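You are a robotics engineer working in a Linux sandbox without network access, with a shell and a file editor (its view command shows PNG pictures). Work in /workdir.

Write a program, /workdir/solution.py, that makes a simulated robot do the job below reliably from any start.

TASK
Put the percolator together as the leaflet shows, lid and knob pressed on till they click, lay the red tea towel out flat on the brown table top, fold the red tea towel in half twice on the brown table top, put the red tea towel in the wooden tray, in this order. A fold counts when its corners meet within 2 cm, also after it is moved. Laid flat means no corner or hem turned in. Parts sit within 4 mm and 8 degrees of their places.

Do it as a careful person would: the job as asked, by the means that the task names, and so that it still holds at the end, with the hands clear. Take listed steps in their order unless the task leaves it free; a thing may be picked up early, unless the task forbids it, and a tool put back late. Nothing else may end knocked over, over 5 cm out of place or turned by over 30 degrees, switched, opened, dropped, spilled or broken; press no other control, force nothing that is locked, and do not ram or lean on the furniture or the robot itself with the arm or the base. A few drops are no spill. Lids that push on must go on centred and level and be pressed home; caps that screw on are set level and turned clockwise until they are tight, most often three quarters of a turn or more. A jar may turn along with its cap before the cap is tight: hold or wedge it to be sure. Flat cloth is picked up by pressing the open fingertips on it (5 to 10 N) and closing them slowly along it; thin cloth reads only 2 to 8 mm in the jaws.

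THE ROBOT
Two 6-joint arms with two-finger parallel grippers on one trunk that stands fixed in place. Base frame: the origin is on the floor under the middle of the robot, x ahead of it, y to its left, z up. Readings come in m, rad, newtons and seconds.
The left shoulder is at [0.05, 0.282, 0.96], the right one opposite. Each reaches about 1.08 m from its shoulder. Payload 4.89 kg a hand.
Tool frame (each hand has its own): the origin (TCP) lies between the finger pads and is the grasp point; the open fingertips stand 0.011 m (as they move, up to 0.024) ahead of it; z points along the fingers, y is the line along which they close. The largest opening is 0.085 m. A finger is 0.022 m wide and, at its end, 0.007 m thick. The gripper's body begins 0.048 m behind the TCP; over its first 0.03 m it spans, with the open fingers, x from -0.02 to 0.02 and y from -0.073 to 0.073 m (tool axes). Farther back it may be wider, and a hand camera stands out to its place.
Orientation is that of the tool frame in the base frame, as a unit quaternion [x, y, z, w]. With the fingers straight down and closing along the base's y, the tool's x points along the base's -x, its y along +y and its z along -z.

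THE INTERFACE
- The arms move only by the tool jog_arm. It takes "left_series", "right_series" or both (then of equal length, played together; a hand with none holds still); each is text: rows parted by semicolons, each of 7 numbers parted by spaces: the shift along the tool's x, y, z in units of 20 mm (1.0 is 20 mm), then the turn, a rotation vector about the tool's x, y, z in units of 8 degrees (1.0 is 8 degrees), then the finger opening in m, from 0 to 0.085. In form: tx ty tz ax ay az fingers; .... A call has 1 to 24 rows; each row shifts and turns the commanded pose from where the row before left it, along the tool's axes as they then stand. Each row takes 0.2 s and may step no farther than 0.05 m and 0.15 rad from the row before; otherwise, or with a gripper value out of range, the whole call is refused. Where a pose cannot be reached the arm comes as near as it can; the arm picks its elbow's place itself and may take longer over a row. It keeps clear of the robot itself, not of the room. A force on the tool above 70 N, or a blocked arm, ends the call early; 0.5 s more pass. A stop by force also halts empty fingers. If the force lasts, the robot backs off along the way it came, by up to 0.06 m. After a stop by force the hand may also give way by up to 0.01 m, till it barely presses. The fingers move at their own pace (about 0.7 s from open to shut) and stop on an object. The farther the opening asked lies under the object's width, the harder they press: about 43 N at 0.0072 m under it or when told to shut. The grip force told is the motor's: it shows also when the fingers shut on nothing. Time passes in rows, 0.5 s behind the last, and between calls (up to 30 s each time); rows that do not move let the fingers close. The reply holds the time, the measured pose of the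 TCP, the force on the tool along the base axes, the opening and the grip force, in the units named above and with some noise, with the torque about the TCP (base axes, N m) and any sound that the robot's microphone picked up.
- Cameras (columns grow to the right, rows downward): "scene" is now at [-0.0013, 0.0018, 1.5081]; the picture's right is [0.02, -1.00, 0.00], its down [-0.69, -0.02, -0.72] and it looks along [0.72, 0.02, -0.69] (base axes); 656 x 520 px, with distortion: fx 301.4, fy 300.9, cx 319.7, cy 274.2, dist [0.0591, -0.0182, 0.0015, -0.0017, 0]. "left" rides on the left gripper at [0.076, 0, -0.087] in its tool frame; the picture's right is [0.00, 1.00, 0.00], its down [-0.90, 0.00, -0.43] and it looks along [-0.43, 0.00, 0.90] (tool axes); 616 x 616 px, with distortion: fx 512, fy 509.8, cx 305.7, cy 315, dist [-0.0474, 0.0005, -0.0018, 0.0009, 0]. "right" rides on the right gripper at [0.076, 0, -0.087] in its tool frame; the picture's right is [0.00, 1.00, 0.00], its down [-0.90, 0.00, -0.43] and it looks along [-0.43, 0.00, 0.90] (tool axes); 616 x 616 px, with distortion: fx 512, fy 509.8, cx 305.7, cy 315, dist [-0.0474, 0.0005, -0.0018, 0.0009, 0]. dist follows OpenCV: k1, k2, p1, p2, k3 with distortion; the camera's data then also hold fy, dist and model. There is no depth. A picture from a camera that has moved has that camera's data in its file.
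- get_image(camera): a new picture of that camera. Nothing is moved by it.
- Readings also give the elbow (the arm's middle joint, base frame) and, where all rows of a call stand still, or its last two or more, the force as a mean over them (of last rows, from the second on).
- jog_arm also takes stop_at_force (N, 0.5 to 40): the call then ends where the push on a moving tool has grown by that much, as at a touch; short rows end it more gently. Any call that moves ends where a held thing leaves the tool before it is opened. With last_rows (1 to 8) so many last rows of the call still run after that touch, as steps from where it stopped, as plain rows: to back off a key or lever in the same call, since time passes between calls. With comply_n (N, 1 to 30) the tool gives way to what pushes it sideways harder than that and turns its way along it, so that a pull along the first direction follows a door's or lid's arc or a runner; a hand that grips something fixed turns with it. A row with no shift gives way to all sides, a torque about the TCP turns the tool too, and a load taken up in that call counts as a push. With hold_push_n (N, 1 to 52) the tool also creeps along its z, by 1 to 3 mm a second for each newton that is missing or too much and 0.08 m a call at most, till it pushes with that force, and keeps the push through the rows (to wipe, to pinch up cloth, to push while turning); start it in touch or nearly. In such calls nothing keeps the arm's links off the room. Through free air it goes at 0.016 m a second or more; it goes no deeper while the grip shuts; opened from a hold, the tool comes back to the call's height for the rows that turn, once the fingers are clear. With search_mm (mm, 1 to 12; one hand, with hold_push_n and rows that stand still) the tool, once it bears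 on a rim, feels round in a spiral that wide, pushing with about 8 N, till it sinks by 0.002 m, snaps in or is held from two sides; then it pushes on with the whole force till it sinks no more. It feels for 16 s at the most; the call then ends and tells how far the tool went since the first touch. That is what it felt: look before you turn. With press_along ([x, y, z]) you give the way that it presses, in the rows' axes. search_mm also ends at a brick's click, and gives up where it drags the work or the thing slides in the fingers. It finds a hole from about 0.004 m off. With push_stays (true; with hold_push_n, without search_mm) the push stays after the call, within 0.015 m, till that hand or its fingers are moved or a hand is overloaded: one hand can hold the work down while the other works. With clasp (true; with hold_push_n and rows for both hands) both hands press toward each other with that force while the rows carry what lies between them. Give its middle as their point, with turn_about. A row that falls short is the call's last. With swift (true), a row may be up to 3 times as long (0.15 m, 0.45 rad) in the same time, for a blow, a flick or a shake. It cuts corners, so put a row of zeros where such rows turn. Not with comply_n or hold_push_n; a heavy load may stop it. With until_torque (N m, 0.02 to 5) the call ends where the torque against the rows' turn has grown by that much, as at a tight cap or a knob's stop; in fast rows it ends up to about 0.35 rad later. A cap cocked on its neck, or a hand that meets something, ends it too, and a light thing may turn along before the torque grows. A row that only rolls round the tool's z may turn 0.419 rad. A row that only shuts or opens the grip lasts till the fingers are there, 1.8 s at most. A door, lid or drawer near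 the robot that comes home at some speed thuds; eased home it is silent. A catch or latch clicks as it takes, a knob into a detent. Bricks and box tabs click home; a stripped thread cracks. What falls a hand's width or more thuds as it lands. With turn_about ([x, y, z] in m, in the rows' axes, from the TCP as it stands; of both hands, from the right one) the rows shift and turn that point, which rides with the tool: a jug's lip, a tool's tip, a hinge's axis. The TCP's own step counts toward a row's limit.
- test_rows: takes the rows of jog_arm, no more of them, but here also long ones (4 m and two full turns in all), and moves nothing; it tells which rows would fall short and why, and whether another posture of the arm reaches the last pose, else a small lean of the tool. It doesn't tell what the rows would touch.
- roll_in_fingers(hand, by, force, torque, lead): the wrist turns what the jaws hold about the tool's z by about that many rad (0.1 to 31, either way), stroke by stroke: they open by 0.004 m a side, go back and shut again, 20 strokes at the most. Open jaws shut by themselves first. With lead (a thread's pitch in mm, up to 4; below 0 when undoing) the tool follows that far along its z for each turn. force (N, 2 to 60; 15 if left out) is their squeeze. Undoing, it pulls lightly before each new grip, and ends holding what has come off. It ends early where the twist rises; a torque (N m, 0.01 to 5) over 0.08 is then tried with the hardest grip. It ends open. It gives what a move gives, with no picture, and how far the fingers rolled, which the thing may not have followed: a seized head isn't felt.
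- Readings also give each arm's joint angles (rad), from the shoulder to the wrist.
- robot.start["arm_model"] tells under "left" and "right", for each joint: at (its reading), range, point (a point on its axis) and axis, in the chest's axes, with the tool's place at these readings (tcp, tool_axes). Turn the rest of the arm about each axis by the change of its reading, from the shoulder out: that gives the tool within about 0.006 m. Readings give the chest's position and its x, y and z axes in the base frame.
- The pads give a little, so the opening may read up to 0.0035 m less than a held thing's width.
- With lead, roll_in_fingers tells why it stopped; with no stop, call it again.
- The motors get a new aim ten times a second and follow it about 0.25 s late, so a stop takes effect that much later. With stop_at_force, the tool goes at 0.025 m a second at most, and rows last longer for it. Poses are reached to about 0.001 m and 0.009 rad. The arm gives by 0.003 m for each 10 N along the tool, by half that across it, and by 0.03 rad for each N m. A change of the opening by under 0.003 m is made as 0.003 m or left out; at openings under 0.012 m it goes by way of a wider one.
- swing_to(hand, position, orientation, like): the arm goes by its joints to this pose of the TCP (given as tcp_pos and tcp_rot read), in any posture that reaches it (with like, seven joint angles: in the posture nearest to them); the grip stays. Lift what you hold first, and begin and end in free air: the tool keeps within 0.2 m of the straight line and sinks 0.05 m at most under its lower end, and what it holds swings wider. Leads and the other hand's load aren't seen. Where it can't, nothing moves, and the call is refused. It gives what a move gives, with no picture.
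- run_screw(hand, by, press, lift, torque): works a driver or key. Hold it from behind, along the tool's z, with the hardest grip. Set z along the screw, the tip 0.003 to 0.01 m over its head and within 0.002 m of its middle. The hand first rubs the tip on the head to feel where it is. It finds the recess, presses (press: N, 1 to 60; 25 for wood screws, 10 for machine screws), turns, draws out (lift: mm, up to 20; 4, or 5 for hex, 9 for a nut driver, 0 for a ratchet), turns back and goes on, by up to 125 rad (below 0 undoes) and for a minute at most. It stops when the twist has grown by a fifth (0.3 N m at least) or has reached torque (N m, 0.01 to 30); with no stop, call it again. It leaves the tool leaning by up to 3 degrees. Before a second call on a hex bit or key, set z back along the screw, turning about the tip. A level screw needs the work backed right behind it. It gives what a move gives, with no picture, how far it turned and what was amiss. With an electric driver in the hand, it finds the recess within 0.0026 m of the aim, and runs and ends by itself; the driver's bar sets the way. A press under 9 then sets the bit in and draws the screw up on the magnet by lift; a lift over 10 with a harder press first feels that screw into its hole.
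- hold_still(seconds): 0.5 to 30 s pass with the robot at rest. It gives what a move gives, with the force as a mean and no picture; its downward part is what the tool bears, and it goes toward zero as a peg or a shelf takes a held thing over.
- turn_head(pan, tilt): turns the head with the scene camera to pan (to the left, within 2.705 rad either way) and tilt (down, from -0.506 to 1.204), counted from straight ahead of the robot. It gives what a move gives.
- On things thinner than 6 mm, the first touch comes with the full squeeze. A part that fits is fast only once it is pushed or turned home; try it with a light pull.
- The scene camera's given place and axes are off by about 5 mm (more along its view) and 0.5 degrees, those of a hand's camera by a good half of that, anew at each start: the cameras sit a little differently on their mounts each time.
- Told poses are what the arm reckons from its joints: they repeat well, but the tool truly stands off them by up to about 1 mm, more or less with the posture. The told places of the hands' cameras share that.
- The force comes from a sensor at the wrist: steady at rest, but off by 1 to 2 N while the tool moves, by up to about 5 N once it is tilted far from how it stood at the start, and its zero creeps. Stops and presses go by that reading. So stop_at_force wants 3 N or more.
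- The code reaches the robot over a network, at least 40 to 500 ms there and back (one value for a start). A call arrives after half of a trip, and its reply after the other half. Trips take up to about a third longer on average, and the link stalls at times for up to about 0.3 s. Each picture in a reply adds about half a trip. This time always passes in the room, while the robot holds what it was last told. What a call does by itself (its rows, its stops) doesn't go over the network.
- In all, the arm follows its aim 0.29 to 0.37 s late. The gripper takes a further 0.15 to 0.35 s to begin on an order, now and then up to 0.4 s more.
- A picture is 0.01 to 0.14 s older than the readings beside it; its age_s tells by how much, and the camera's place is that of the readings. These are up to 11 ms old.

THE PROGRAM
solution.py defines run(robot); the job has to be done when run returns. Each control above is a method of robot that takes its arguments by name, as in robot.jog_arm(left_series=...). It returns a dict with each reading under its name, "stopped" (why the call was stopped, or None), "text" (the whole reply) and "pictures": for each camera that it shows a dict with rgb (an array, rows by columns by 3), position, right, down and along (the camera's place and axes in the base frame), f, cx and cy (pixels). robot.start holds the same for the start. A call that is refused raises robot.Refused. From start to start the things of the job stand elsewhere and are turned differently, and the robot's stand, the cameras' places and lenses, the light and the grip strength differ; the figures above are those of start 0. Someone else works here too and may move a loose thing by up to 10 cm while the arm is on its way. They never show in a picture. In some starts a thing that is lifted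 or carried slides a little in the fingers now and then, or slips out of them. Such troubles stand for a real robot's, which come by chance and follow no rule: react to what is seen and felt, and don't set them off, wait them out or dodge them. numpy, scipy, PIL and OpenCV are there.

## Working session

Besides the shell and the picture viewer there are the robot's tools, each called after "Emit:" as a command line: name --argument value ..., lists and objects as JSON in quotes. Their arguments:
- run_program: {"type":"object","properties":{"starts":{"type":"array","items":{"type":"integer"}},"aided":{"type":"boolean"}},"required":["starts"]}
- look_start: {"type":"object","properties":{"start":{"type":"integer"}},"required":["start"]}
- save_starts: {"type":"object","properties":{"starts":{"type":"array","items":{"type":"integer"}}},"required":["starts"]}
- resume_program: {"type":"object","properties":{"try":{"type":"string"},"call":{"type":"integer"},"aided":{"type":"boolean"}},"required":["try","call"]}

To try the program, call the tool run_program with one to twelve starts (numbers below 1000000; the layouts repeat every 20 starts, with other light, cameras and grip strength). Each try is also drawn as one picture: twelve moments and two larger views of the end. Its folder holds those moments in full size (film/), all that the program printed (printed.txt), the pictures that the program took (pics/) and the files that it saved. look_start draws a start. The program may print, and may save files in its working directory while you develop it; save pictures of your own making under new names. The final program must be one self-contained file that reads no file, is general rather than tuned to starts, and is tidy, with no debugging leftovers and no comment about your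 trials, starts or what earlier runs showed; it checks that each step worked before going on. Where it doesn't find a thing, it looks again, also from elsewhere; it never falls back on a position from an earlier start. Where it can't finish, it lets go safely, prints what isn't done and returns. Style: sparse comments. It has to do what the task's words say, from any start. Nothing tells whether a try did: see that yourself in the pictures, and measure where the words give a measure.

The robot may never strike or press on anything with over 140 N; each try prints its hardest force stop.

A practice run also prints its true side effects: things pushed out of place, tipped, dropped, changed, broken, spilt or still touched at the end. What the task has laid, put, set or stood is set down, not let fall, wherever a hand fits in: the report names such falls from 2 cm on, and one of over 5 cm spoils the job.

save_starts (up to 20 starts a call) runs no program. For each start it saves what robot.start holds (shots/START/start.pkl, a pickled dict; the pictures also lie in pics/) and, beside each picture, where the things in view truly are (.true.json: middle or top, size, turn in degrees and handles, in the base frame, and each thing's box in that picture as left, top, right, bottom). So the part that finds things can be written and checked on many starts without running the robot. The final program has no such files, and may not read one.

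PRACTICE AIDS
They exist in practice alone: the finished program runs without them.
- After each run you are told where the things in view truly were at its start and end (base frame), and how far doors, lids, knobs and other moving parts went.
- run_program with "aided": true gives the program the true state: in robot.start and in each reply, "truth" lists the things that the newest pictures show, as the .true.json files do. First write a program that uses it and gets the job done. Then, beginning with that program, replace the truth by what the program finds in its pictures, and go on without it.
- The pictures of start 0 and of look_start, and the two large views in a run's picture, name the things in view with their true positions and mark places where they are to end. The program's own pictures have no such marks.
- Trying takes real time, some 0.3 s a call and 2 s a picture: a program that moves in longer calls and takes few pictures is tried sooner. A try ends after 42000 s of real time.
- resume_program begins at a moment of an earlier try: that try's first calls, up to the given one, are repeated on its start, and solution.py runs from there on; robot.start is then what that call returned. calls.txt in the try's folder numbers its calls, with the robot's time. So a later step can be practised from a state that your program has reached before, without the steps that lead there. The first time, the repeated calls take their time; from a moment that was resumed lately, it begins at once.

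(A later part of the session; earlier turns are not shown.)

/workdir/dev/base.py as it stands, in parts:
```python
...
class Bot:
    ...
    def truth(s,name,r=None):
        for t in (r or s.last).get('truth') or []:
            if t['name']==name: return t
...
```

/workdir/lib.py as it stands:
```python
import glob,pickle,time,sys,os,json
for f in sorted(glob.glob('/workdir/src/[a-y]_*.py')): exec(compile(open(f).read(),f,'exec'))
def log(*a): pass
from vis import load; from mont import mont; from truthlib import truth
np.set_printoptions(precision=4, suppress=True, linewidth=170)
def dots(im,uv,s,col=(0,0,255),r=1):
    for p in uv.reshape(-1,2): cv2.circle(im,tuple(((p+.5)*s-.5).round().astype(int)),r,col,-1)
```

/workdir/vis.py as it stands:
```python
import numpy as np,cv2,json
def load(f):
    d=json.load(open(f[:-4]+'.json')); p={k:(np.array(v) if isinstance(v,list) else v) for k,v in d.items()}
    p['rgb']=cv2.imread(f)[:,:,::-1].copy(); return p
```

```bash
cd /workdir && cat src/f_cloth.py && cat dev/x6.py && cat full.sh res.py dev/dbg.py src/z_run.py
```

```text
# Seeing the towel and the tray

PLAN_AT, PLAN_SIZE = np.array([FRONT + 0.008, -0.55]), (600, 1350)
TRAY, LENGTH, WIDTH = (0.286, 0.216), 0.417, 0.277
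Tip = namedtuple("Tip", "at edges angle score")
Sight = namedtuple("Sight", "mask seen whole centre tips views")
Oblong = namedtuple("Oblong", "centre along length width")


def on_plan(pixels):
    return np.asarray(pixels, float)[..., ::-1] * 0.001 + PLAN_AT


def on_plan_box(lo, hi):
    return tuple(slice(*np.clip((np.array([a, b]) - origin) * 1000, 0, None).astype(int)) for a, b, origin in zip(lo, hi, PLAN_AT))


def plan_of(view, height=0.0):
    """The picture as seen from straight above, a pixel to the millimetre, and where it shows anything."""
    rows, columns = np.mgrid[0:PLAN_SIZE[0]:5, 0:PLAN_SIZE[1]:5] + 2
    uv = view.project(np.dstack([on_plan(np.dstack([columns, rows])), np.full(rows.shape, TABLE + height)]))
    uv = cv2.resize(uv.astype(np.float32), PLAN_SIZE[::-1])
    return cv2.remap(view.rgb, uv, None, cv2.INTER_LINEAR), cv2.remap(view.mask, uv, None, cv2.INTER_NEAREST) > 0


def disk(radius):
    return cv2.getStructuringElement(cv2.MORPH_ELLIPSE, (2 * radius + 1, 2 * radius + 1))


def opened(mask, radius):
    return cv2.morphologyEx(mask.astype(np.uint8), cv2.MORPH_OPEN, disk(radius))


def contour(mask):
    return max(cv2.findContours(mask.astype(np.uint8), cv2.RETR_EXTERNAL, cv2.CHAIN_APPROX_NONE)[0], key=cv2.contourArea)


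def filled(mask):
    return cv2.drawContours(np.zeros(mask.shape, np.uint8), [contour(mask)], 0, 1, -1) > 0


def against_wood(rgb, seen):
    """Redness, yellowness and lightness over those of the table top, and where that shows."""
    layers = np.array(chroma(rgb))
    wood = seen & (layers[1] - 0.3 * layers[0] > np.percentile((layers[1] - 0.3 * layers[0])[seen], 50))
    for _ in range(3):
        red, yellow, light = layers - np.median(layers[:, wood][:, ::7], 1)[:, None, None]
        wood = seen & (np.abs(yellow - 0.3 * red) < 0.12) & (np.abs(red) < 0.17)
    return red, yellow, light, wood


def cloth_mask(rgb, seen):
    """The towel's red checks, and the pale stripes and hems beside them."""
    red, yellow, light, wood = against_wood(rgb, seen)
    hue = yellow - 0.3 * red
    checks = opened(seen & (red > 0.2) & (hue < -0.15) & (light > -0.6), 2)
    if checks.sum() < 600:
        return np.zeros_like(seen), red
    near = cv2.distanceTransform(1 - checks, cv2.DIST_L2, 3) < 28
    weight = np.where(near, 0.05, 1).astype(np.float32) * wood

    def spread(image):
        return cv2.resize(cv2.GaussianBlur(cv2.resize(image, None, fx=0.125, fy=0.125, interpolation=cv2.INTER_AREA), (0, 0), 4), PLAN_SIZE[::-1])

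    cut = 0.55 * np.median(hue[checks > 0]) + 0.45 * spread(hue * weight) / (spread(weight) + 1e-6)
    mask = opened(seen & near & (hue < cut) & (red > -0.62) & ((light > -0.25) | (red > -0.1)), 1)
    count, labels = cv2.connectedComponents(cv2.morphologyEx(mask, cv2.MORPH_CLOSE, disk(2)))
    votes = np.bincount(labels[checks > 0], minlength=count)[1:]
    return (filled(labels == votes.argmax() + 1) if count > 1 else np.zeros_like(seen)), red


def outline(mask):
    """Points a millimetre apart round the mask, in pixels."""
    c = ndi.gaussian_filter1d(contour(mask)[:, 0].astype(float), 1.2, axis=0, mode="wrap")
    c = np.vstack([c, c[:1]])
    t = np.r_[0, np.cumsum(norm(np.diff(c, axis=0)))]
    return np.stack([np.interp(np.arange(0, t[-1]), t, c[:, i]) for i in (0, 1)], 1)


def slope_of(image):
    return cv2.Sobel(image, cv2.CV_32F, 1, 0, ksize=5) + 1j * cv2.Sobel(image, cv2.CV_32F, 0, 1, ksize=5)


def weave_of(slopes):
    """The checks' direction as a complex number with four times its angle; the longer, the clearer it is."""
    return (np.abs(slopes) ** 2 * np.exp(4j * np.angle(slopes))).sum() / ((np.abs(slopes) ** 2).sum() + 1e-9)


def find_tips(mask, seen, redness):
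    """The outline's sharp points, scored by how much they look like a corner of the weave."""
    c = outline(mask)
    before, after = unit(c - np.roll(c, 12, 0)), unit(np.roll(c, -12, 0) - c)
    bend = np.degrees(np.arctan2(np.sign(cross(c, np.roll(c, -1, 0)).sum()) * cross(before, after), (before * after).sum(1)))
    slope = slope_of(redness)
    inner = np.argwhere(cv2.erode(mask.astype(np.uint8), disk(4)))
    room = cv2.distanceTransform(seen.astype(np.uint8), cv2.DIST_L2, 3)
    tips = []
    for i in np.flatnonzero((bend > 40) & (bend == ndi.maximum_filter1d(bend, 21, mode="wrap"))):
        sides = [c[(i + way * np.arange(5, 30)) % len(c)] for way in (1, -1)]
        middles = [side.mean(0) for side in sides]
        fits = [np.linalg.svd(side - middle, full_matrices=False) for side, middle in zip(sides, middles)]
        edges = [vt[0] * np.sign(vt[0] @ (middle - c[i])) for (_, _, vt), middle in zip(fits, middles)]
        angle = np.degrees(np.arccos(np.clip(edges[0] @ edges[1], -1, 1)))
        if not 15 < angle < 140 or room[int(c[i, 1]), int(c[i, 0])] < 8:
            continue
        point = middles[0] + edges[0] * cross(middles[1] - middles[0], edges[1]) / cross(*edges)
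        blunt, wavy = norm(point - c[i]), max(s[1] for _, s, _ in fits) / 5
        weave = weave_of(slope[tuple(inner[norm(inner - c[i, ::-1]) < 48].T)])
        square = min((weave * np.exp(-4j * np.arctan2(e[1], e[0]))).real for e in edges)
        score = square - abs(angle - 90) / 40 - max(0, wavy - 0.3) / 2 - max(0, blunt - 2.5) / 8
        tips.append(Tip(on_plan(point if blunt < 6 else c[i]), [e[::-1] for e in edges], angle, score))
    return sorted(tips, key=lambda tip: -tip.score)


def points_of(mask):
    return on_plan(np.argwhere(mask)[:, ::-1])


def blunt_tip(sight, way):
    """The towel's farthest point along this way, taken for a poor corner."""
    points = points_of(sight.mask)
    reach = points @ unit(way)
    return Tip(points[reach > reach.max() - 0.002].mean(0), list(toward(heading(way) + np.array([135, 225]))), 90, -0.5)


def see_towel(views, height=0.0):
    """What these views together show of the towel, or None."""
    mask, seen, redness = np.ones(PLAN_SIZE, bool), np.zeros(PLAN_SIZE, bool), np.zeros(PLAN_SIZE, np.float32)
    for view in views:
        rgb, shown = plan_of(view, height)
        cloth, red = cloth_mask(rgb, shown)
        mask &= cloth | ~shown
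        seen |= shown
        redness[shown] = red[shown]
    mask = opened(mask & seen, 1)
    if mask.sum() < 1000:
        return None
    mask = filled(mask)
    whole = not (cv2.dilate(mask.astype(np.uint8), disk(3)) & ~seen).any()
    seen[0] = False
    return Sight(mask, seen, whole, on_plan(np.argwhere(mask).mean(0)[::-1]), find_tips(mask, seen, redness), views)


def oblong(mask):
    a, b, c, _ = on_plan(cv2.boxPoints(cv2.minAreaRect(contour(mask))))
    long, short = sorted((b - a, c - b), key=norm, reverse=True)
    return Oblong((a + c) / 2, unit(long), norm(long), norm(short))


def corners_of(shape, margin=0.0):
    along, across = shape.along * (shape.length / 2 + margin), left_of(shape.along) * (shape.width / 2 + margin)
    return shape.centre + np.array([along + across, along - across, -along - across, across - along])


def has_moved(sight, view, spot):
    """Whether the towel's outline round this spot is no longer where it was seen."""
    rgb, shown = plan_of(view)
    near = on_plan_box(spot - 0.07, spot + 0.07)
    red, yellow, _ = chroma(rgb[near])
    was, both = sight.mask[near].astype(np.uint8), (shown & sight.seen)[near]
    hue = cv2.blur(yellow - 0.3 * red, (5, 5))
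    inside, outside = hue[both & (cv2.erode(was, disk(12)) > 0)], hue[both & (cv2.dilate(was, disk(12)) == 0)]
    if min(len(inside), len(outside)) < 300:
        return False
    cut = (np.percentile(inside, 30) + np.percentile(outside, 70)) / 2
    wrong = max((inside > cut).mean(), (outside < cut).mean())
    log("moved?", round(wrong, 2), round(np.median(inside), 2), round(np.median(outside), 2), len(inside), len(outside))
    return wrong > 0.4


def midline(mask):
    """The near and the far end of the line that halves the towel, square to the two sides that it crosses."""
    shape = oblong(mask)
    along = max((shape.along, -shape.along, left_of(shape.along), -left_of(shape.along)), key=lambda v: v[0])
    points = points_of(mask)
    centre = points.mean(0)
    u, v = (points - centre) @ along, (points - centre) @ left_of(along)
    inner, middle = np.abs(v) < v.max() - 0.02, u[np.abs(v) < 0.025]
    along = unit(along - np.polyfit(v[inner], u[inner], 1)[0] * left_of(along))
    return [centre + along * (middle.mean() + side * len(middle) * 1e-6 / 0.05 / 2) for side in (-1, 1)]


def span_at(mask, point, line, ahead):
    """The middle and the half of the towel's span across this line at the point, as measured a little ahead of it."""
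    points = points_of(mask) - point
    across = points[np.abs(points @ line - ahead) < 0.01] @ left_of(line)
    return point + left_of(line) * across.mean(), len(across) * 1e-6 / 0.02 / 2


def four_corners(sight):
    """The tips at the near left, near right, far left and far right of a towel that lies mostly open from left to right, or None."""
    shape = oblong(sight.mask)
    if sight.mask.sum() * 1e-6 < 0.6 * LENGTH * WIDTH or shape.length < 0.33 or abs(shape.along[1]) < 0.8:
        return None
    left = shape.along * np.sign(shape.along[1])
    blunt = [blunt_tip(sight, side * left + near * left_of(left)) for near in (1, -1) for side in (1, -1)]
    return [max([b] + [tip for tip in sight.tips if norm(tip.at - b.at) < 0.03], key=lambda tip: tip.score) for b in blunt]


def lies_flat(sight):
    """Whether the towel shows at its full size, square, and with four clean corners."""
    tips = sight.whole and four_corners(sight)
    if not tips:
        return False
    a, b, c, d = (tip.at for tip in tips)
    shown = sight.mask.sum() * 1e-6 / LENGTH / WIDTH
    log("flat?", round(shown, 3), norm([a - b, c - d, a - c, b - d, a - d, b - c]), [(round(t.angle), round(t.score, 2)) for t in tips], TRUTH("red tea towel"))
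    return (shown > 0.94 and norm([a - b, c - d]).min() > LENGTH - 0.014 and norm([a - c, b - d]).min() > WIDTH - 0.014
            and abs(norm(a - d) - norm(b - c)) < 0.02 and all(tip.score > -0.45 and abs(tip.angle - 90) < 20 for tip in tips))


def is_folded(sight, length, width):
    """Whether the outline is a clean oblong of the size that the fold should leave."""
    shape = oblong(sight.mask)
    extra = np.array([shape.length - length, shape.width - width])
    fill = sight.mask.sum() * 1e-6 / shape.length / shape.width
    log("folded?", extra * 1000, round(fill, 3), SPANS(sight), TRUTH("red tea towel"), MEET())
    return sight.whole and -0.022 < extra.min() and extra.max() < 0.018 and fill > 0.87


def see_tray(view):
    """The place where a tray's outline best covers the pale wood in the picture, or None."""
    rgb, seen = plan_of(view, 0.02)
    red, yellow, light, _ = against_wood(rgb, seen)
    pale = np.clip((light - 0.2) * 8, -1, 1) * seen
    pale = cv2.resize(np.where((yellow - 0.3 * red > -0.14) & (red < 0.05), pale, np.minimum(pale, 0)).astype(np.float32),
                      None, fx=1 / 3, fy=1 / 3, interpolation=cv2.INTER_AREA)
    offsets = (np.dstack(np.mgrid[-70:71, -70:71])) * 0.003
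    best, tray = 0.3, None
    for along in toward(np.arange(-90, 90, 3)):
        outside = np.maximum(np.abs(offsets @ along) - TRAY[0] / 2, np.abs(offsets @ left_of(along)) - TRAY[1] / 2)
        rim = np.where(np.abs(outside) < 0.025, -np.sign(outside), 0.2 * (outside < 0)).astype(np.float32)
        score = cv2.filter2D(pale, -1, rim / np.abs(rim).sum(), borderType=cv2.BORDER_CONSTANT)
        _, top, _, pixel = cv2.minMaxLoc(score)
        if top > best:
            best, tray = top, Oblong(on_plan(np.array(pixel) * 3 + 1), along, *TRAY)
    if tray is None:
        return None

    def moved(by):
        return Oblong(tray.centre + by[:2], toward(heading(tray.along) + np.degrees(by[2])), *TRAY)

    def rim_edges(by):
        corners = corners_of(moved(by))
        points = np.vstack([np.linspace(a, b, 24)[2:-2] for a, b in zip(corners, np.roll(corners, 1, 0))])
        tangents = np.repeat(unit(np.roll(corners, 1, 0) - corners), 20, 0)
        return np.c_[points, np.full(80, TABLE + 0.034)], np.c_[tangents, np.zeros(80)], np.ones(80)

    by, share = fit_edges(view, rim_edges, np.zeros(3), [0.02, 0.02, 0.05], (18, 10, 5, 3))
    log("tray", tray.centre, best, moved(by), share)
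    return moved(by) if share > 0.4 else tray
def run(robot):
    rig,pot,towel=resumed(robot); hand=rig.left; towel.holders=[rig.right]
    sight=see_towel([hand.look()])
    towel.let_go([rig.right]); hand=rig.right
    def iron(fold,out,push,rows,span=0.03):
        p=towel.aim(hand,fold-0.025*out,-span/2*out,(left_of(out),-left_of(out)),span)
        up=p._replace(rise=-0.002)
        towel.fly({hand:(*shutting(up,1,0.06),0)})
        hand.move(shutting(up,1,0.006),speed=0.07)
        SHOT('over',[hand])
        shares=np.r_[[1]*6,np.linspace(1,0,9)[1:],0,0]
        rig.play({hand:[(*shutting(up,made,0.006),span*(1-asked)) for made,asked in zip(shares,np.r_[shares[2:],0,0])]},hold_push_n=4)
        SHOT('swept',[hand])
        if push:
            dz=hand.pos[2]-shutting(up,0,0)[0][2]
            rig.play({hand:[(*shutting(p._replace(rise=r),0,dz),span) for r in [-0.001,0,0.001]+[0.002]*rows]},hold_push_n=push)
            SHOT('pressed',[hand])
        hand.shift(UP*0.06,speed=0.06)
        SHOT('up',[hand])
        rig.wait(3)
        SHOT('later',[hand])
    K=np.array(TRUTH('red tea towel')['own_corners'])[1][:2]
    P=points_of(sight.mask); near=P[norm(P-K)<0.04]; out=unit(K-near.mean(0))
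    line=near[np.abs((near-K)@left_of(out))<0.004]; fold=K+out*((line-K)@out).max()
    log('fold',fold,out,K)
    iron(fold,out,0,0)
    iron(fold,out,8,6)
    iron(fold,out,20,20)
#!/bin/bash
# full.sh CAP : dev build of the whole program
cd /workdir; cat src/[a-z]_*.py dev/dbg.py dev/r2.py > solution.py; echo "CAP=${1:-900}" >> solution.py; python3 -m pyflakes solution.py 2>/dev/null; python3 -c "import ast;ast.parse(open('solution.py').read())"
# res.py RUN devfile : builds solution.py for resume_program (embeds arm model, camera seats, pot and tray)
import sys,re
exec(open('lib.py').read())
run='runs/'+sys.argv[1]; n=int(run.split('start')[-1])%20
st=pickle.load(open('shots/%d/start.pkl'%n,'rb'))
seats={c:[a.tolist() for a in camera_seat(load(run+'/pics/000_%s.png'%c))] for c in('left','right')}
L=open(run+'/log.txt').read()
pot,spout=re.search(r'STATE (\[.*\]) (\S+)',L).groups()
T=truth(n)['wooden tray inside']
def plain(o):
    if isinstance(o,dict): return {k:plain(v) for k,v in o.items()}
    return o.tolist() if hasattr(o,'tolist') else o
pre='''
_MODEL=%r
_SEATS=%r
def resumed(robot):
    global camera_seat
    spy=Spy(robot); start=dict(robot.hold_still(seconds=0.5)); start['arm_model']=_MODEL; start['pictures']={'left':'left','right':'right'}
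    spy.start=start; camera_seat=lambda c:[np.array(a) for a in _SEATS[c]]
    rig=Rig(spy)
    for h in (rig.left,rig.right): h.asked=min(OPEN,h.width) if h.width>0.009 else 0
    pot=Assembly(rig); pot.places[POT.name]=np.array(%s); pot.spout=%s; pot.done=list(PARTS)
    towel=Towel(rig,pot.pot_posts()); towel.tray=Oblong(np.array(%r),toward(%r),*TRAY); towel.centre=np.array([0.77,0.0])
    return rig,pot,towel
'''%(plain(st['arm_model']),seats,pot,spout,T['top'][:2],T['yaw']+90)
src=''.join(open(f).read() for f in sorted(glob.glob('src/[a-y]_*.py')))
open('solution.py','w').write(src+open('dev/dbg.py').read()+pre+open(sys.argv[2]).read())


np.set_printoptions(precision=4, suppress=True, linewidth=200)
_log = open('log.txt', 'w')
_state = {}
def log(*a): print('%5.1f' % _state.get('time', 0), *a, file=_log, flush=True)
_N={'pot':'percolator pot','pump stem':'pump stem','basket':'grounds basket','spreader disc':'spreader disc','lid':'percolator lid','knob':'lid knob'}
def TRUTH(s):
    t=_state.get('truth',{}).get(_N.get(getattr(s,'name',None),s))
    return t and {k:t[k] for k in(('own_corners','lies_open','top_z') if 'own_corners' in t else ('centre','tilt','foot_top_z')) if k in t}
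CAP=9e9
class Cap(Exception): pass
class Spy:
    def __init__(s, robot): s._r=robot; s.start=robot.start; s.Refused=robot.Refused; s.n=0
    def __getattr__(s, k):
        f=getattr(s._r,k)
        def g(**kw):
            if _state.get('time',0)>CAP: raise Cap()
            r=f(**kw); s.n+=1
            if 'time' in r: _state['time']=r['time']
            for t in r.get('truth') or []: _state.setdefault('truth',{})[t['name']]=t
            if k=='get_image': log('  pic',s.n,kw['camera'])
            else:
                ex=[l[:160] for l in r['text'].split('\n') if l and not l.startswith(('left_','right_','time','chest','head','left joints','right joints'))]
                if ex: log('  !!',s.n,ex)
            return r
        return g
def SHOT(what, hands):
    for h in hands: h.look()
    log(what, [(h.pos, round(h.width * 1000, 1), h.force.round(0)) for h in hands], TRUTH("red tea towel"), MEET())
def SCENE(what, hands):
    hands=list(hands); hands[0].rig.scene()
    log(what, [(h.pos, round(h.width * 1000, 1)) for h in hands], TRUTH("red tea towel"), MEET())
def MEET():
    t=TRUTH("red tea towel")
    if not t: return ''
    k=np.array(t['own_corners']); d=norm(k[:,None]-k)[np.triu_indices(4,1)]
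    return 'MEET %s'%np.sort(d*1000).round().astype(int) if d.min()<0.04 else ''
def SPANS(sight):
    near, far = midline(sight.mask); line = unit(far - near); side = left_of(line); mid = (near + far) / 2
    w = [2 * span_at(sight.mask, p, line, a)[1] for p, a in ((near, 0.025), (mid, 0), (far, -0.025))]
    d = [2 * span_at(sight.mask, mid, side, a)[1] for a in (w[1] / 2 - 0.028, 0, 0.028 - w[1] / 2)]
    return 'W', np.round(np.array(w) * 1000), 'D', np.round(np.array(d) * 1000)


def run(robot):
    rig = Rig(robot)
    worker = percolator = Assembly(rig)
    undone = ["the percolator is put together", "the towel lies folded in the tray", "the percolator is back in its place"]
    try:
        percolator.run()
        home = percolator.make_room()
        log("STATE", percolator.places[POT.name].tolist(), percolator.spout)
        undone.pop(0)
        worker = Towel(rig, percolator.pot_posts())
        worker.run()
        undone.pop(0)
        worker.fly({})
        worker = percolator
        percolator.slide(home)
        print("Done.")
    except (Trouble, Again, robot.Refused) as why:
        print("Stopped: %s. Not done: %s." % (why, "; ".join(undone)))
        with suppress(Trouble, Again, robot.Refused):
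            worker.put_down()
    with suppress(robot.Refused):
        rig.glide({hand: [hand.leaning(at(hand.pos, max(hand.pos[2] - TABLE, 0.3)), hand.R)] for hand in (rig.left, rig.right)})
```

```bash
cd /workdir && cat src/a_geo.py src/d_rig.py
```

```text
"""Puts the percolator together, then spreads the tea towel, folds it twice and lays it in the tray."""
from collections import namedtuple
from contextlib import suppress

import cv2
import numpy as np
from scipy import ndimage as ndi
from scipy.spatial.transform import Rotation as Rot

TABLE, FRONT = 0.74, 0.6
X, Y, UP = np.eye(3)
DOWN = np.diag([-1.0, 1.0, -1.0])
OPEN = 0.085


class Trouble(Exception):
    pass


def norm(v):
    return np.linalg.norm(v, axis=-1)


def unit(v):
    v = np.asarray(v, float)
    return v / (norm(v)[..., None] + 1e-12)


def cross(a, b):
    return a[..., 0] * b[..., 1] - a[..., 1] * b[..., 0]


def left_of(v):
    return np.stack([-v[..., 1], v[..., 0]], -1)


def heading(v):
    return np.degrees(np.arctan2(v[1], v[0]))


def toward(degrees):
    a = np.radians(degrees)
    return np.stack([np.cos(a), np.sin(a)], -1)


def at(xy, height=0.0):
    return np.array([xy[0], xy[1], TABLE + height])


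def turn(axis, degrees):
    return Rot.from_rotvec(np.radians(degrees) * unit(axis)).as_matrix()


def tool(yaw=0.0, lean=0.0, roll=0.0):
    """Fingers down, tipped by lean toward the heading yaw, and rolled about their own line."""
    return turn(UP, yaw) @ turn(Y, -lean) @ turn(UP, roll) @ DOWN


def tip_ahead(width):
    return np.sqrt(0.0575 ** 2 - (width / 2 - 0.0055) ** 2) - 0.033


def tip_drop(R, width):
    """How far the lowest point of the rounded fingertips lies under the TCP."""
    return -R[2, 2] * (tip_ahead(width) - 0.004) + 0.004 + 0.007 * abs(R[2, 0]) + (width / 2 + 0.006) * abs(R[2, 1])


class Chain:
    """An arm's kinematics."""

    def __init__(self, model, chest):
        self.used = [i for i, a in enumerate(model["axis"]) if np.any(a)]
        self.zero, self.range, point, axis = (np.array(model[k], float)[self.used] for k in ("at", "range", "point", "axis"))
        self.point, self.axis = point + chest, unit(axis)
        self.tcp = np.array(model["tcp"]) + chest
        self.axes = Rot.from_matrix(np.array(model["tool_axes"]).T).as_matrix()

    def forward(self, q):
        R, t, points, axes = np.eye(3), np.zeros(3), [], []
        for T, p, a in zip(Rot.from_rotvec(self.axis * (q - self.zero)[:, None]).as_matrix(), self.point, self.axis):
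            points.append(R @ p + t)
            axes.append(R @ a)
            t, R = t + R @ (p - T @ p), R @ T
        return R @ self.tcp + t, R @ self.axes, np.array(points), np.array(axes)

    def solve(self, pos, R, q):
        """Joint angles near q for the pose, or None where it is out of reach or close to a singular posture."""
        for _ in range(25):
            p0, R0, points, axes = self.forward(q)
            miss = np.r_[pos - p0, 0.3 * Rot.from_matrix(R @ R0.T).as_rotvec()]
            J = np.vstack([np.cross(axes, p0 - points).T, 0.3 * axes.T])
            if norm(miss) < 5e-4:
                return q if abs(q[2]) > 0.3 and abs(np.sin(q[4])) > 0.3 else None
            step = np.linalg.solve(J.T @ J + 1e-4 * np.eye(len(q)), J.T @ miss)
            q = np.clip(q + step * min(1, 0.4 / np.abs(step).max()), self.range[:, 0] + 0.06, self.range[:, 1] - 0.06)
        return None


# Moving the robot

def axes_of(angles):
    return Rot.from_rotvec(angles[:3], degrees=True).as_matrix() @ tool(angles[3])


class Rig:
    def __init__(self, robot):
        self.robot, self.reply, self.snaps = robot, robot.start, 0
        self.left, self.right = Hand(self, "left"), Hand(self, "right")

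    def play(self, paths, **options):
        """Sends rows of (place, axes, opening) for one hand or both; True if nothing stopped them."""
        last = {hand: (hand.pos, hand.R) for hand in paths}
        count = len(next(iter(paths.values())))
        size = int(np.ceil(count / np.ceil(count / 24)))
        for first in range(0, count, size):
            series = {}
            for hand, path in paths.items():
                rows = []
                for pos, R, hand.asked in path[first:first + size]:
                    pos0, R0 = last[hand]
                    spin = Rot.from_matrix(R0.T @ R).as_rotvec(degrees=True)
                    rows.append(" ".join("%.5f" % v for v in (*(R0.T @ (pos - pos0) / 0.02), *(spin / 8), hand.asked)))
                    last[hand] = pos, R
                series[hand.name + "_series"] = "; ".join(rows)
            self.reply = self.robot.jog_arm(**series, **options)
            self.snaps += "snap" in self.reply["text"]
            if self.reply["stopped"] or "out of reach" in self.reply["text"]:
                return False
        return True

    def glide(self, routes, speed=0.22, ease=0.4, **options):
        """Leads the hands together through their waypoints (place, axes, opening); what is None or left out stays."""
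        knots = {}
        for hand, route in routes.items():
            knots[hand] = [(hand.pos, hand.R, hand.asked)]
            for stop in route:
                knots[hand].append(tuple(old if new is None else new for old, new in zip(knots[hand][-1], (*stop, None, None))))
        poses = {hand: np.array([np.r_[pos, hand.angles(pos, R)] for pos, R, _ in k]) for hand, k in knots.items()}
        steps = np.diff(list(poses.values()), axis=1)
        legs = np.maximum(norm(steps[..., :3]) / speed, (norm(steps[..., 3:6]) + np.abs(steps[..., 6])) / 40).max(0) + 1e-3
        count = int(np.ceil((legs.sum() + ease) / 0.2))
        pace = np.minimum(1, np.minimum(np.arange(count) + 0.5, count - 0.5 - np.arange(count)) * 0.2 / max(ease, 1e-3))
        pace = pace if pace.sum() * 0.2 >= legs.sum() else np.ones(count)
        along = np.interp(np.cumsum(pace) / pace.sum() * legs.sum(), np.r_[0, np.cumsum(legs)], np.arange(len(legs) + 1))
        paths = {hand: [] for hand in routes}
        for hand, k in poses.items():
            for s in along:
                i = min(int(s), len(legs) - 1)
                x = k[i] + (k[i + 1] - k[i]) * (s - i)
                paths[hand].append((x[:3], axes_of(x[3:]), knots[hand][i + 1][2]))
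        return self.play(paths, **options)

    def wait(self, seconds=0.5):
        self.reply = self.robot.hold_still(seconds=seconds)

    def scene(self):
        return View(self.robot.get_image(camera="scene")["pictures"]["scene"])


class Hand:
    def __init__(self, rig, name):
        self.rig, self.name, self.asked = rig, name, OPEN
        self.side = 1 if name == "left" else -1
        self.chain = Chain(rig.reply["arm_model"][name], np.array(rig.reply["chest position"]))
        self.seat = camera_seat(rig.reply["pictures"][name])

    def reading(self, key):
        return np.array(self.rig.reply[self.name + "_" + key], float)

    pos = property(lambda self: self.reading("tcp_pos"))
    R = property(lambda self: Rot.from_quat(self.reading("tcp_rot")).as_matrix())
    width = property(lambda self: float(self.reading("width")))
    force = property(lambda self: self.reading("contact_force"))

    def look(self):
        picture = self.rig.robot.get_image(camera=self.name)["pictures"][self.name]
        if self.seat is None and self.width > OPEN - 0.001:
            self.seat = camera_seat(picture)
        return hand_view(picture, self.seat or (MOUNT_AT, MOUNT), self.width)

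    def bearing(self, xy):
        return heading(np.asarray(xy[:2]) - self.chain.point[0, :2])

    def angles(self, pos, R):
        """The axes as a tilt (rotation vector) after a yaw, in degrees; the yaw is counted the way the wrist gets there."""
        tilt = Rot.align_vectors([R[:, 2]], [-UP])[0]
        middle = self.bearing(pos) + 10 * self.side
        return np.r_[tilt.as_rotvec(degrees=True), middle + (heading(tilt.inv().apply(-R[:, 0])) - middle + 180) % 360 - 180]

    def reaches(self, *poses):
        q = self.reading("joint angles")[self.chain.used]
        for pos, R in poses:
            roll = self.side * (self.angles(pos, R)[3] - self.bearing(pos)) - 10
            q = self.chain.solve(pos, R, np.r_[q[:5], np.radians(roll)])
            if q is None or abs(roll) > 168:
                return False
        return True

    def leaning(self, pos, R):
        """The pose, with the fingers tipped away from the shoulder as far as the reach asks."""
        axis = np.r_[-left_of(toward(self.bearing(pos))), 0]
        tipped = [turn(axis, lean) @ R for lean in range(0, 50, 8)]
        return pos, next((T for T in tipped if self.reaches((pos, T))), tipped[-1])

    def move(self, *route, **options):
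        return self.rig.glide({self: route}, **options)

    def shift(self, by, **options):
        return self.move((self.pos + by,), **options)

    def settle(self, pos, R):
        self.move((pos, R), speed=0.12)
        if norm(self.pos - pos) > 0.0012:
            self.move((pos, R), speed=0.12, ease=0.2)

    def feel(self, pos, speed=0.025, force=4):
        """Goes straight toward pos; True if it got there without a touch."""
        return self.move((pos,), speed=speed, ease=0, stop_at_force=force)

    def bear(self, force):
        """Rises or sinks a little, till the wrist reads this upward force; True if it does."""
        for _ in range(3):
            extra = self.force[2] - force
            if abs(extra) < 1.2:
                break
            self.shift(UP * 0.00055 * extra, speed=0.03, ease=0.2)
        return abs(self.force[2] - force) < 1.5

    def grip(self, width):
        self.rig.play({self: [(self.pos, self.R, width)]})
        return self.width
```

```bash
cd /workdir; cat t23.py; python3 t23.py 037_start113 037_start116 037_start120 037_start112 >/dev/null 2>&1; ls runs/032_start55 runs/035_start55; sed -n 200,210p runs/032_start55/calls.txt | cut -c1-150; grep -o '"red tea towel".*' runs/037_start113/printed.txt | head -3; python3 - <<'E'
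exec(open('lib.py').read())
print(truth(3)['red tea towel'])
E
```

```text
# t23.py RUN...: plan crops (2 px/mm) after fold 2, before the stow and in the tray
exec(open('sv.py').read().split("if __name__")[0])
ims=[];labels=[]
def crop(run,f,K,h):
    v=view_of(run,f); s=see_towel([v],h); c=s.centre
    r,q=np.mgrid[0:520,0:400]; P=np.dstack([c[0]-(r-260)/2000,c[1]-(q-200)/2000,np.full(r.shape,TABLE+h)])
    im=cv2.remap(v.rgb,v.project(P).astype(np.float32),None,cv2.INTER_CUBIC)[...,::-1].copy()
    for k in K if K is not None else []: cv2.circle(im,(int(200-(k[1]-c[1])*2000),int(260-(k[0]-c[0])*2000)),3,(255,0,0),-1)
    cv2.line(im,(10,510),(50,510),(255,255,255),3)
    return im
for run in sys.argv[1:]:
    ev=events(run); turned=False
    for i,e in enumerate(ev):
        if e['what']=='turned': turned=True
        if e['what']=='round': turned=False
        if turned and e['what']=='sight' and len(e['pics'])>1:
            if ev[i+2]['what']=='folded?' or ev[i+1]['what']=='folded?' or '-a' in run: ims.append(crop(run,e['pics'][-1],e['K'],0.003)); labels.append('%s %.0f'%(run[-3:],e['t']))
        if e['what']=='stowed?':
            ims.append(crop(run,next(x['pics'][-1] for x in ev[i::-1] if x['pics']),ev[i+1]['K'],0.012)); labels.append('%s tray'%run[-3:])
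cols=4 if len(ims)<9 else 6; mont(ims,cols,'v/a.png',1600/cols/400,labels=labels)
runs/032_start55:
calls.txt
film
film.png
log.txt
pics
printed.txt
solution.py

runs/035_start55:
calls.txt
film
film.png
log.txt
pics
printed.txt
solution.py
200 362.3 s get_image
201 364.7 s jog_arm
202 368.7 s jog_arm
203 368.9 s get_image
204 371.0 s jog_arm
205 374.1 s jog_arm
206 374.2 s get_image
207 374.5 s get_image
208 380.5 s jog_arm
209 382.5 s jog_arm
210 382.7 s get_image
{'name': 'red tea towel', 'centre': [0.848, 0.129, 0.758], 'corners': [[0.728, 0.185, 0.754], [0.779, 0.092, 0.768], [0.943, 0.042, 0.741], [0.994, 0.188, 0.741]], 'top_z': 0.801, 'own_corners': [[0.765, 0.14, 0.741], [0.853, 0.179, 0.741], [0.994, 0.188, 0.741], [0.893, 0.044, 0.741]], 'lies_open': 0.29, 'box': [257, 249, 306, 295]}
```

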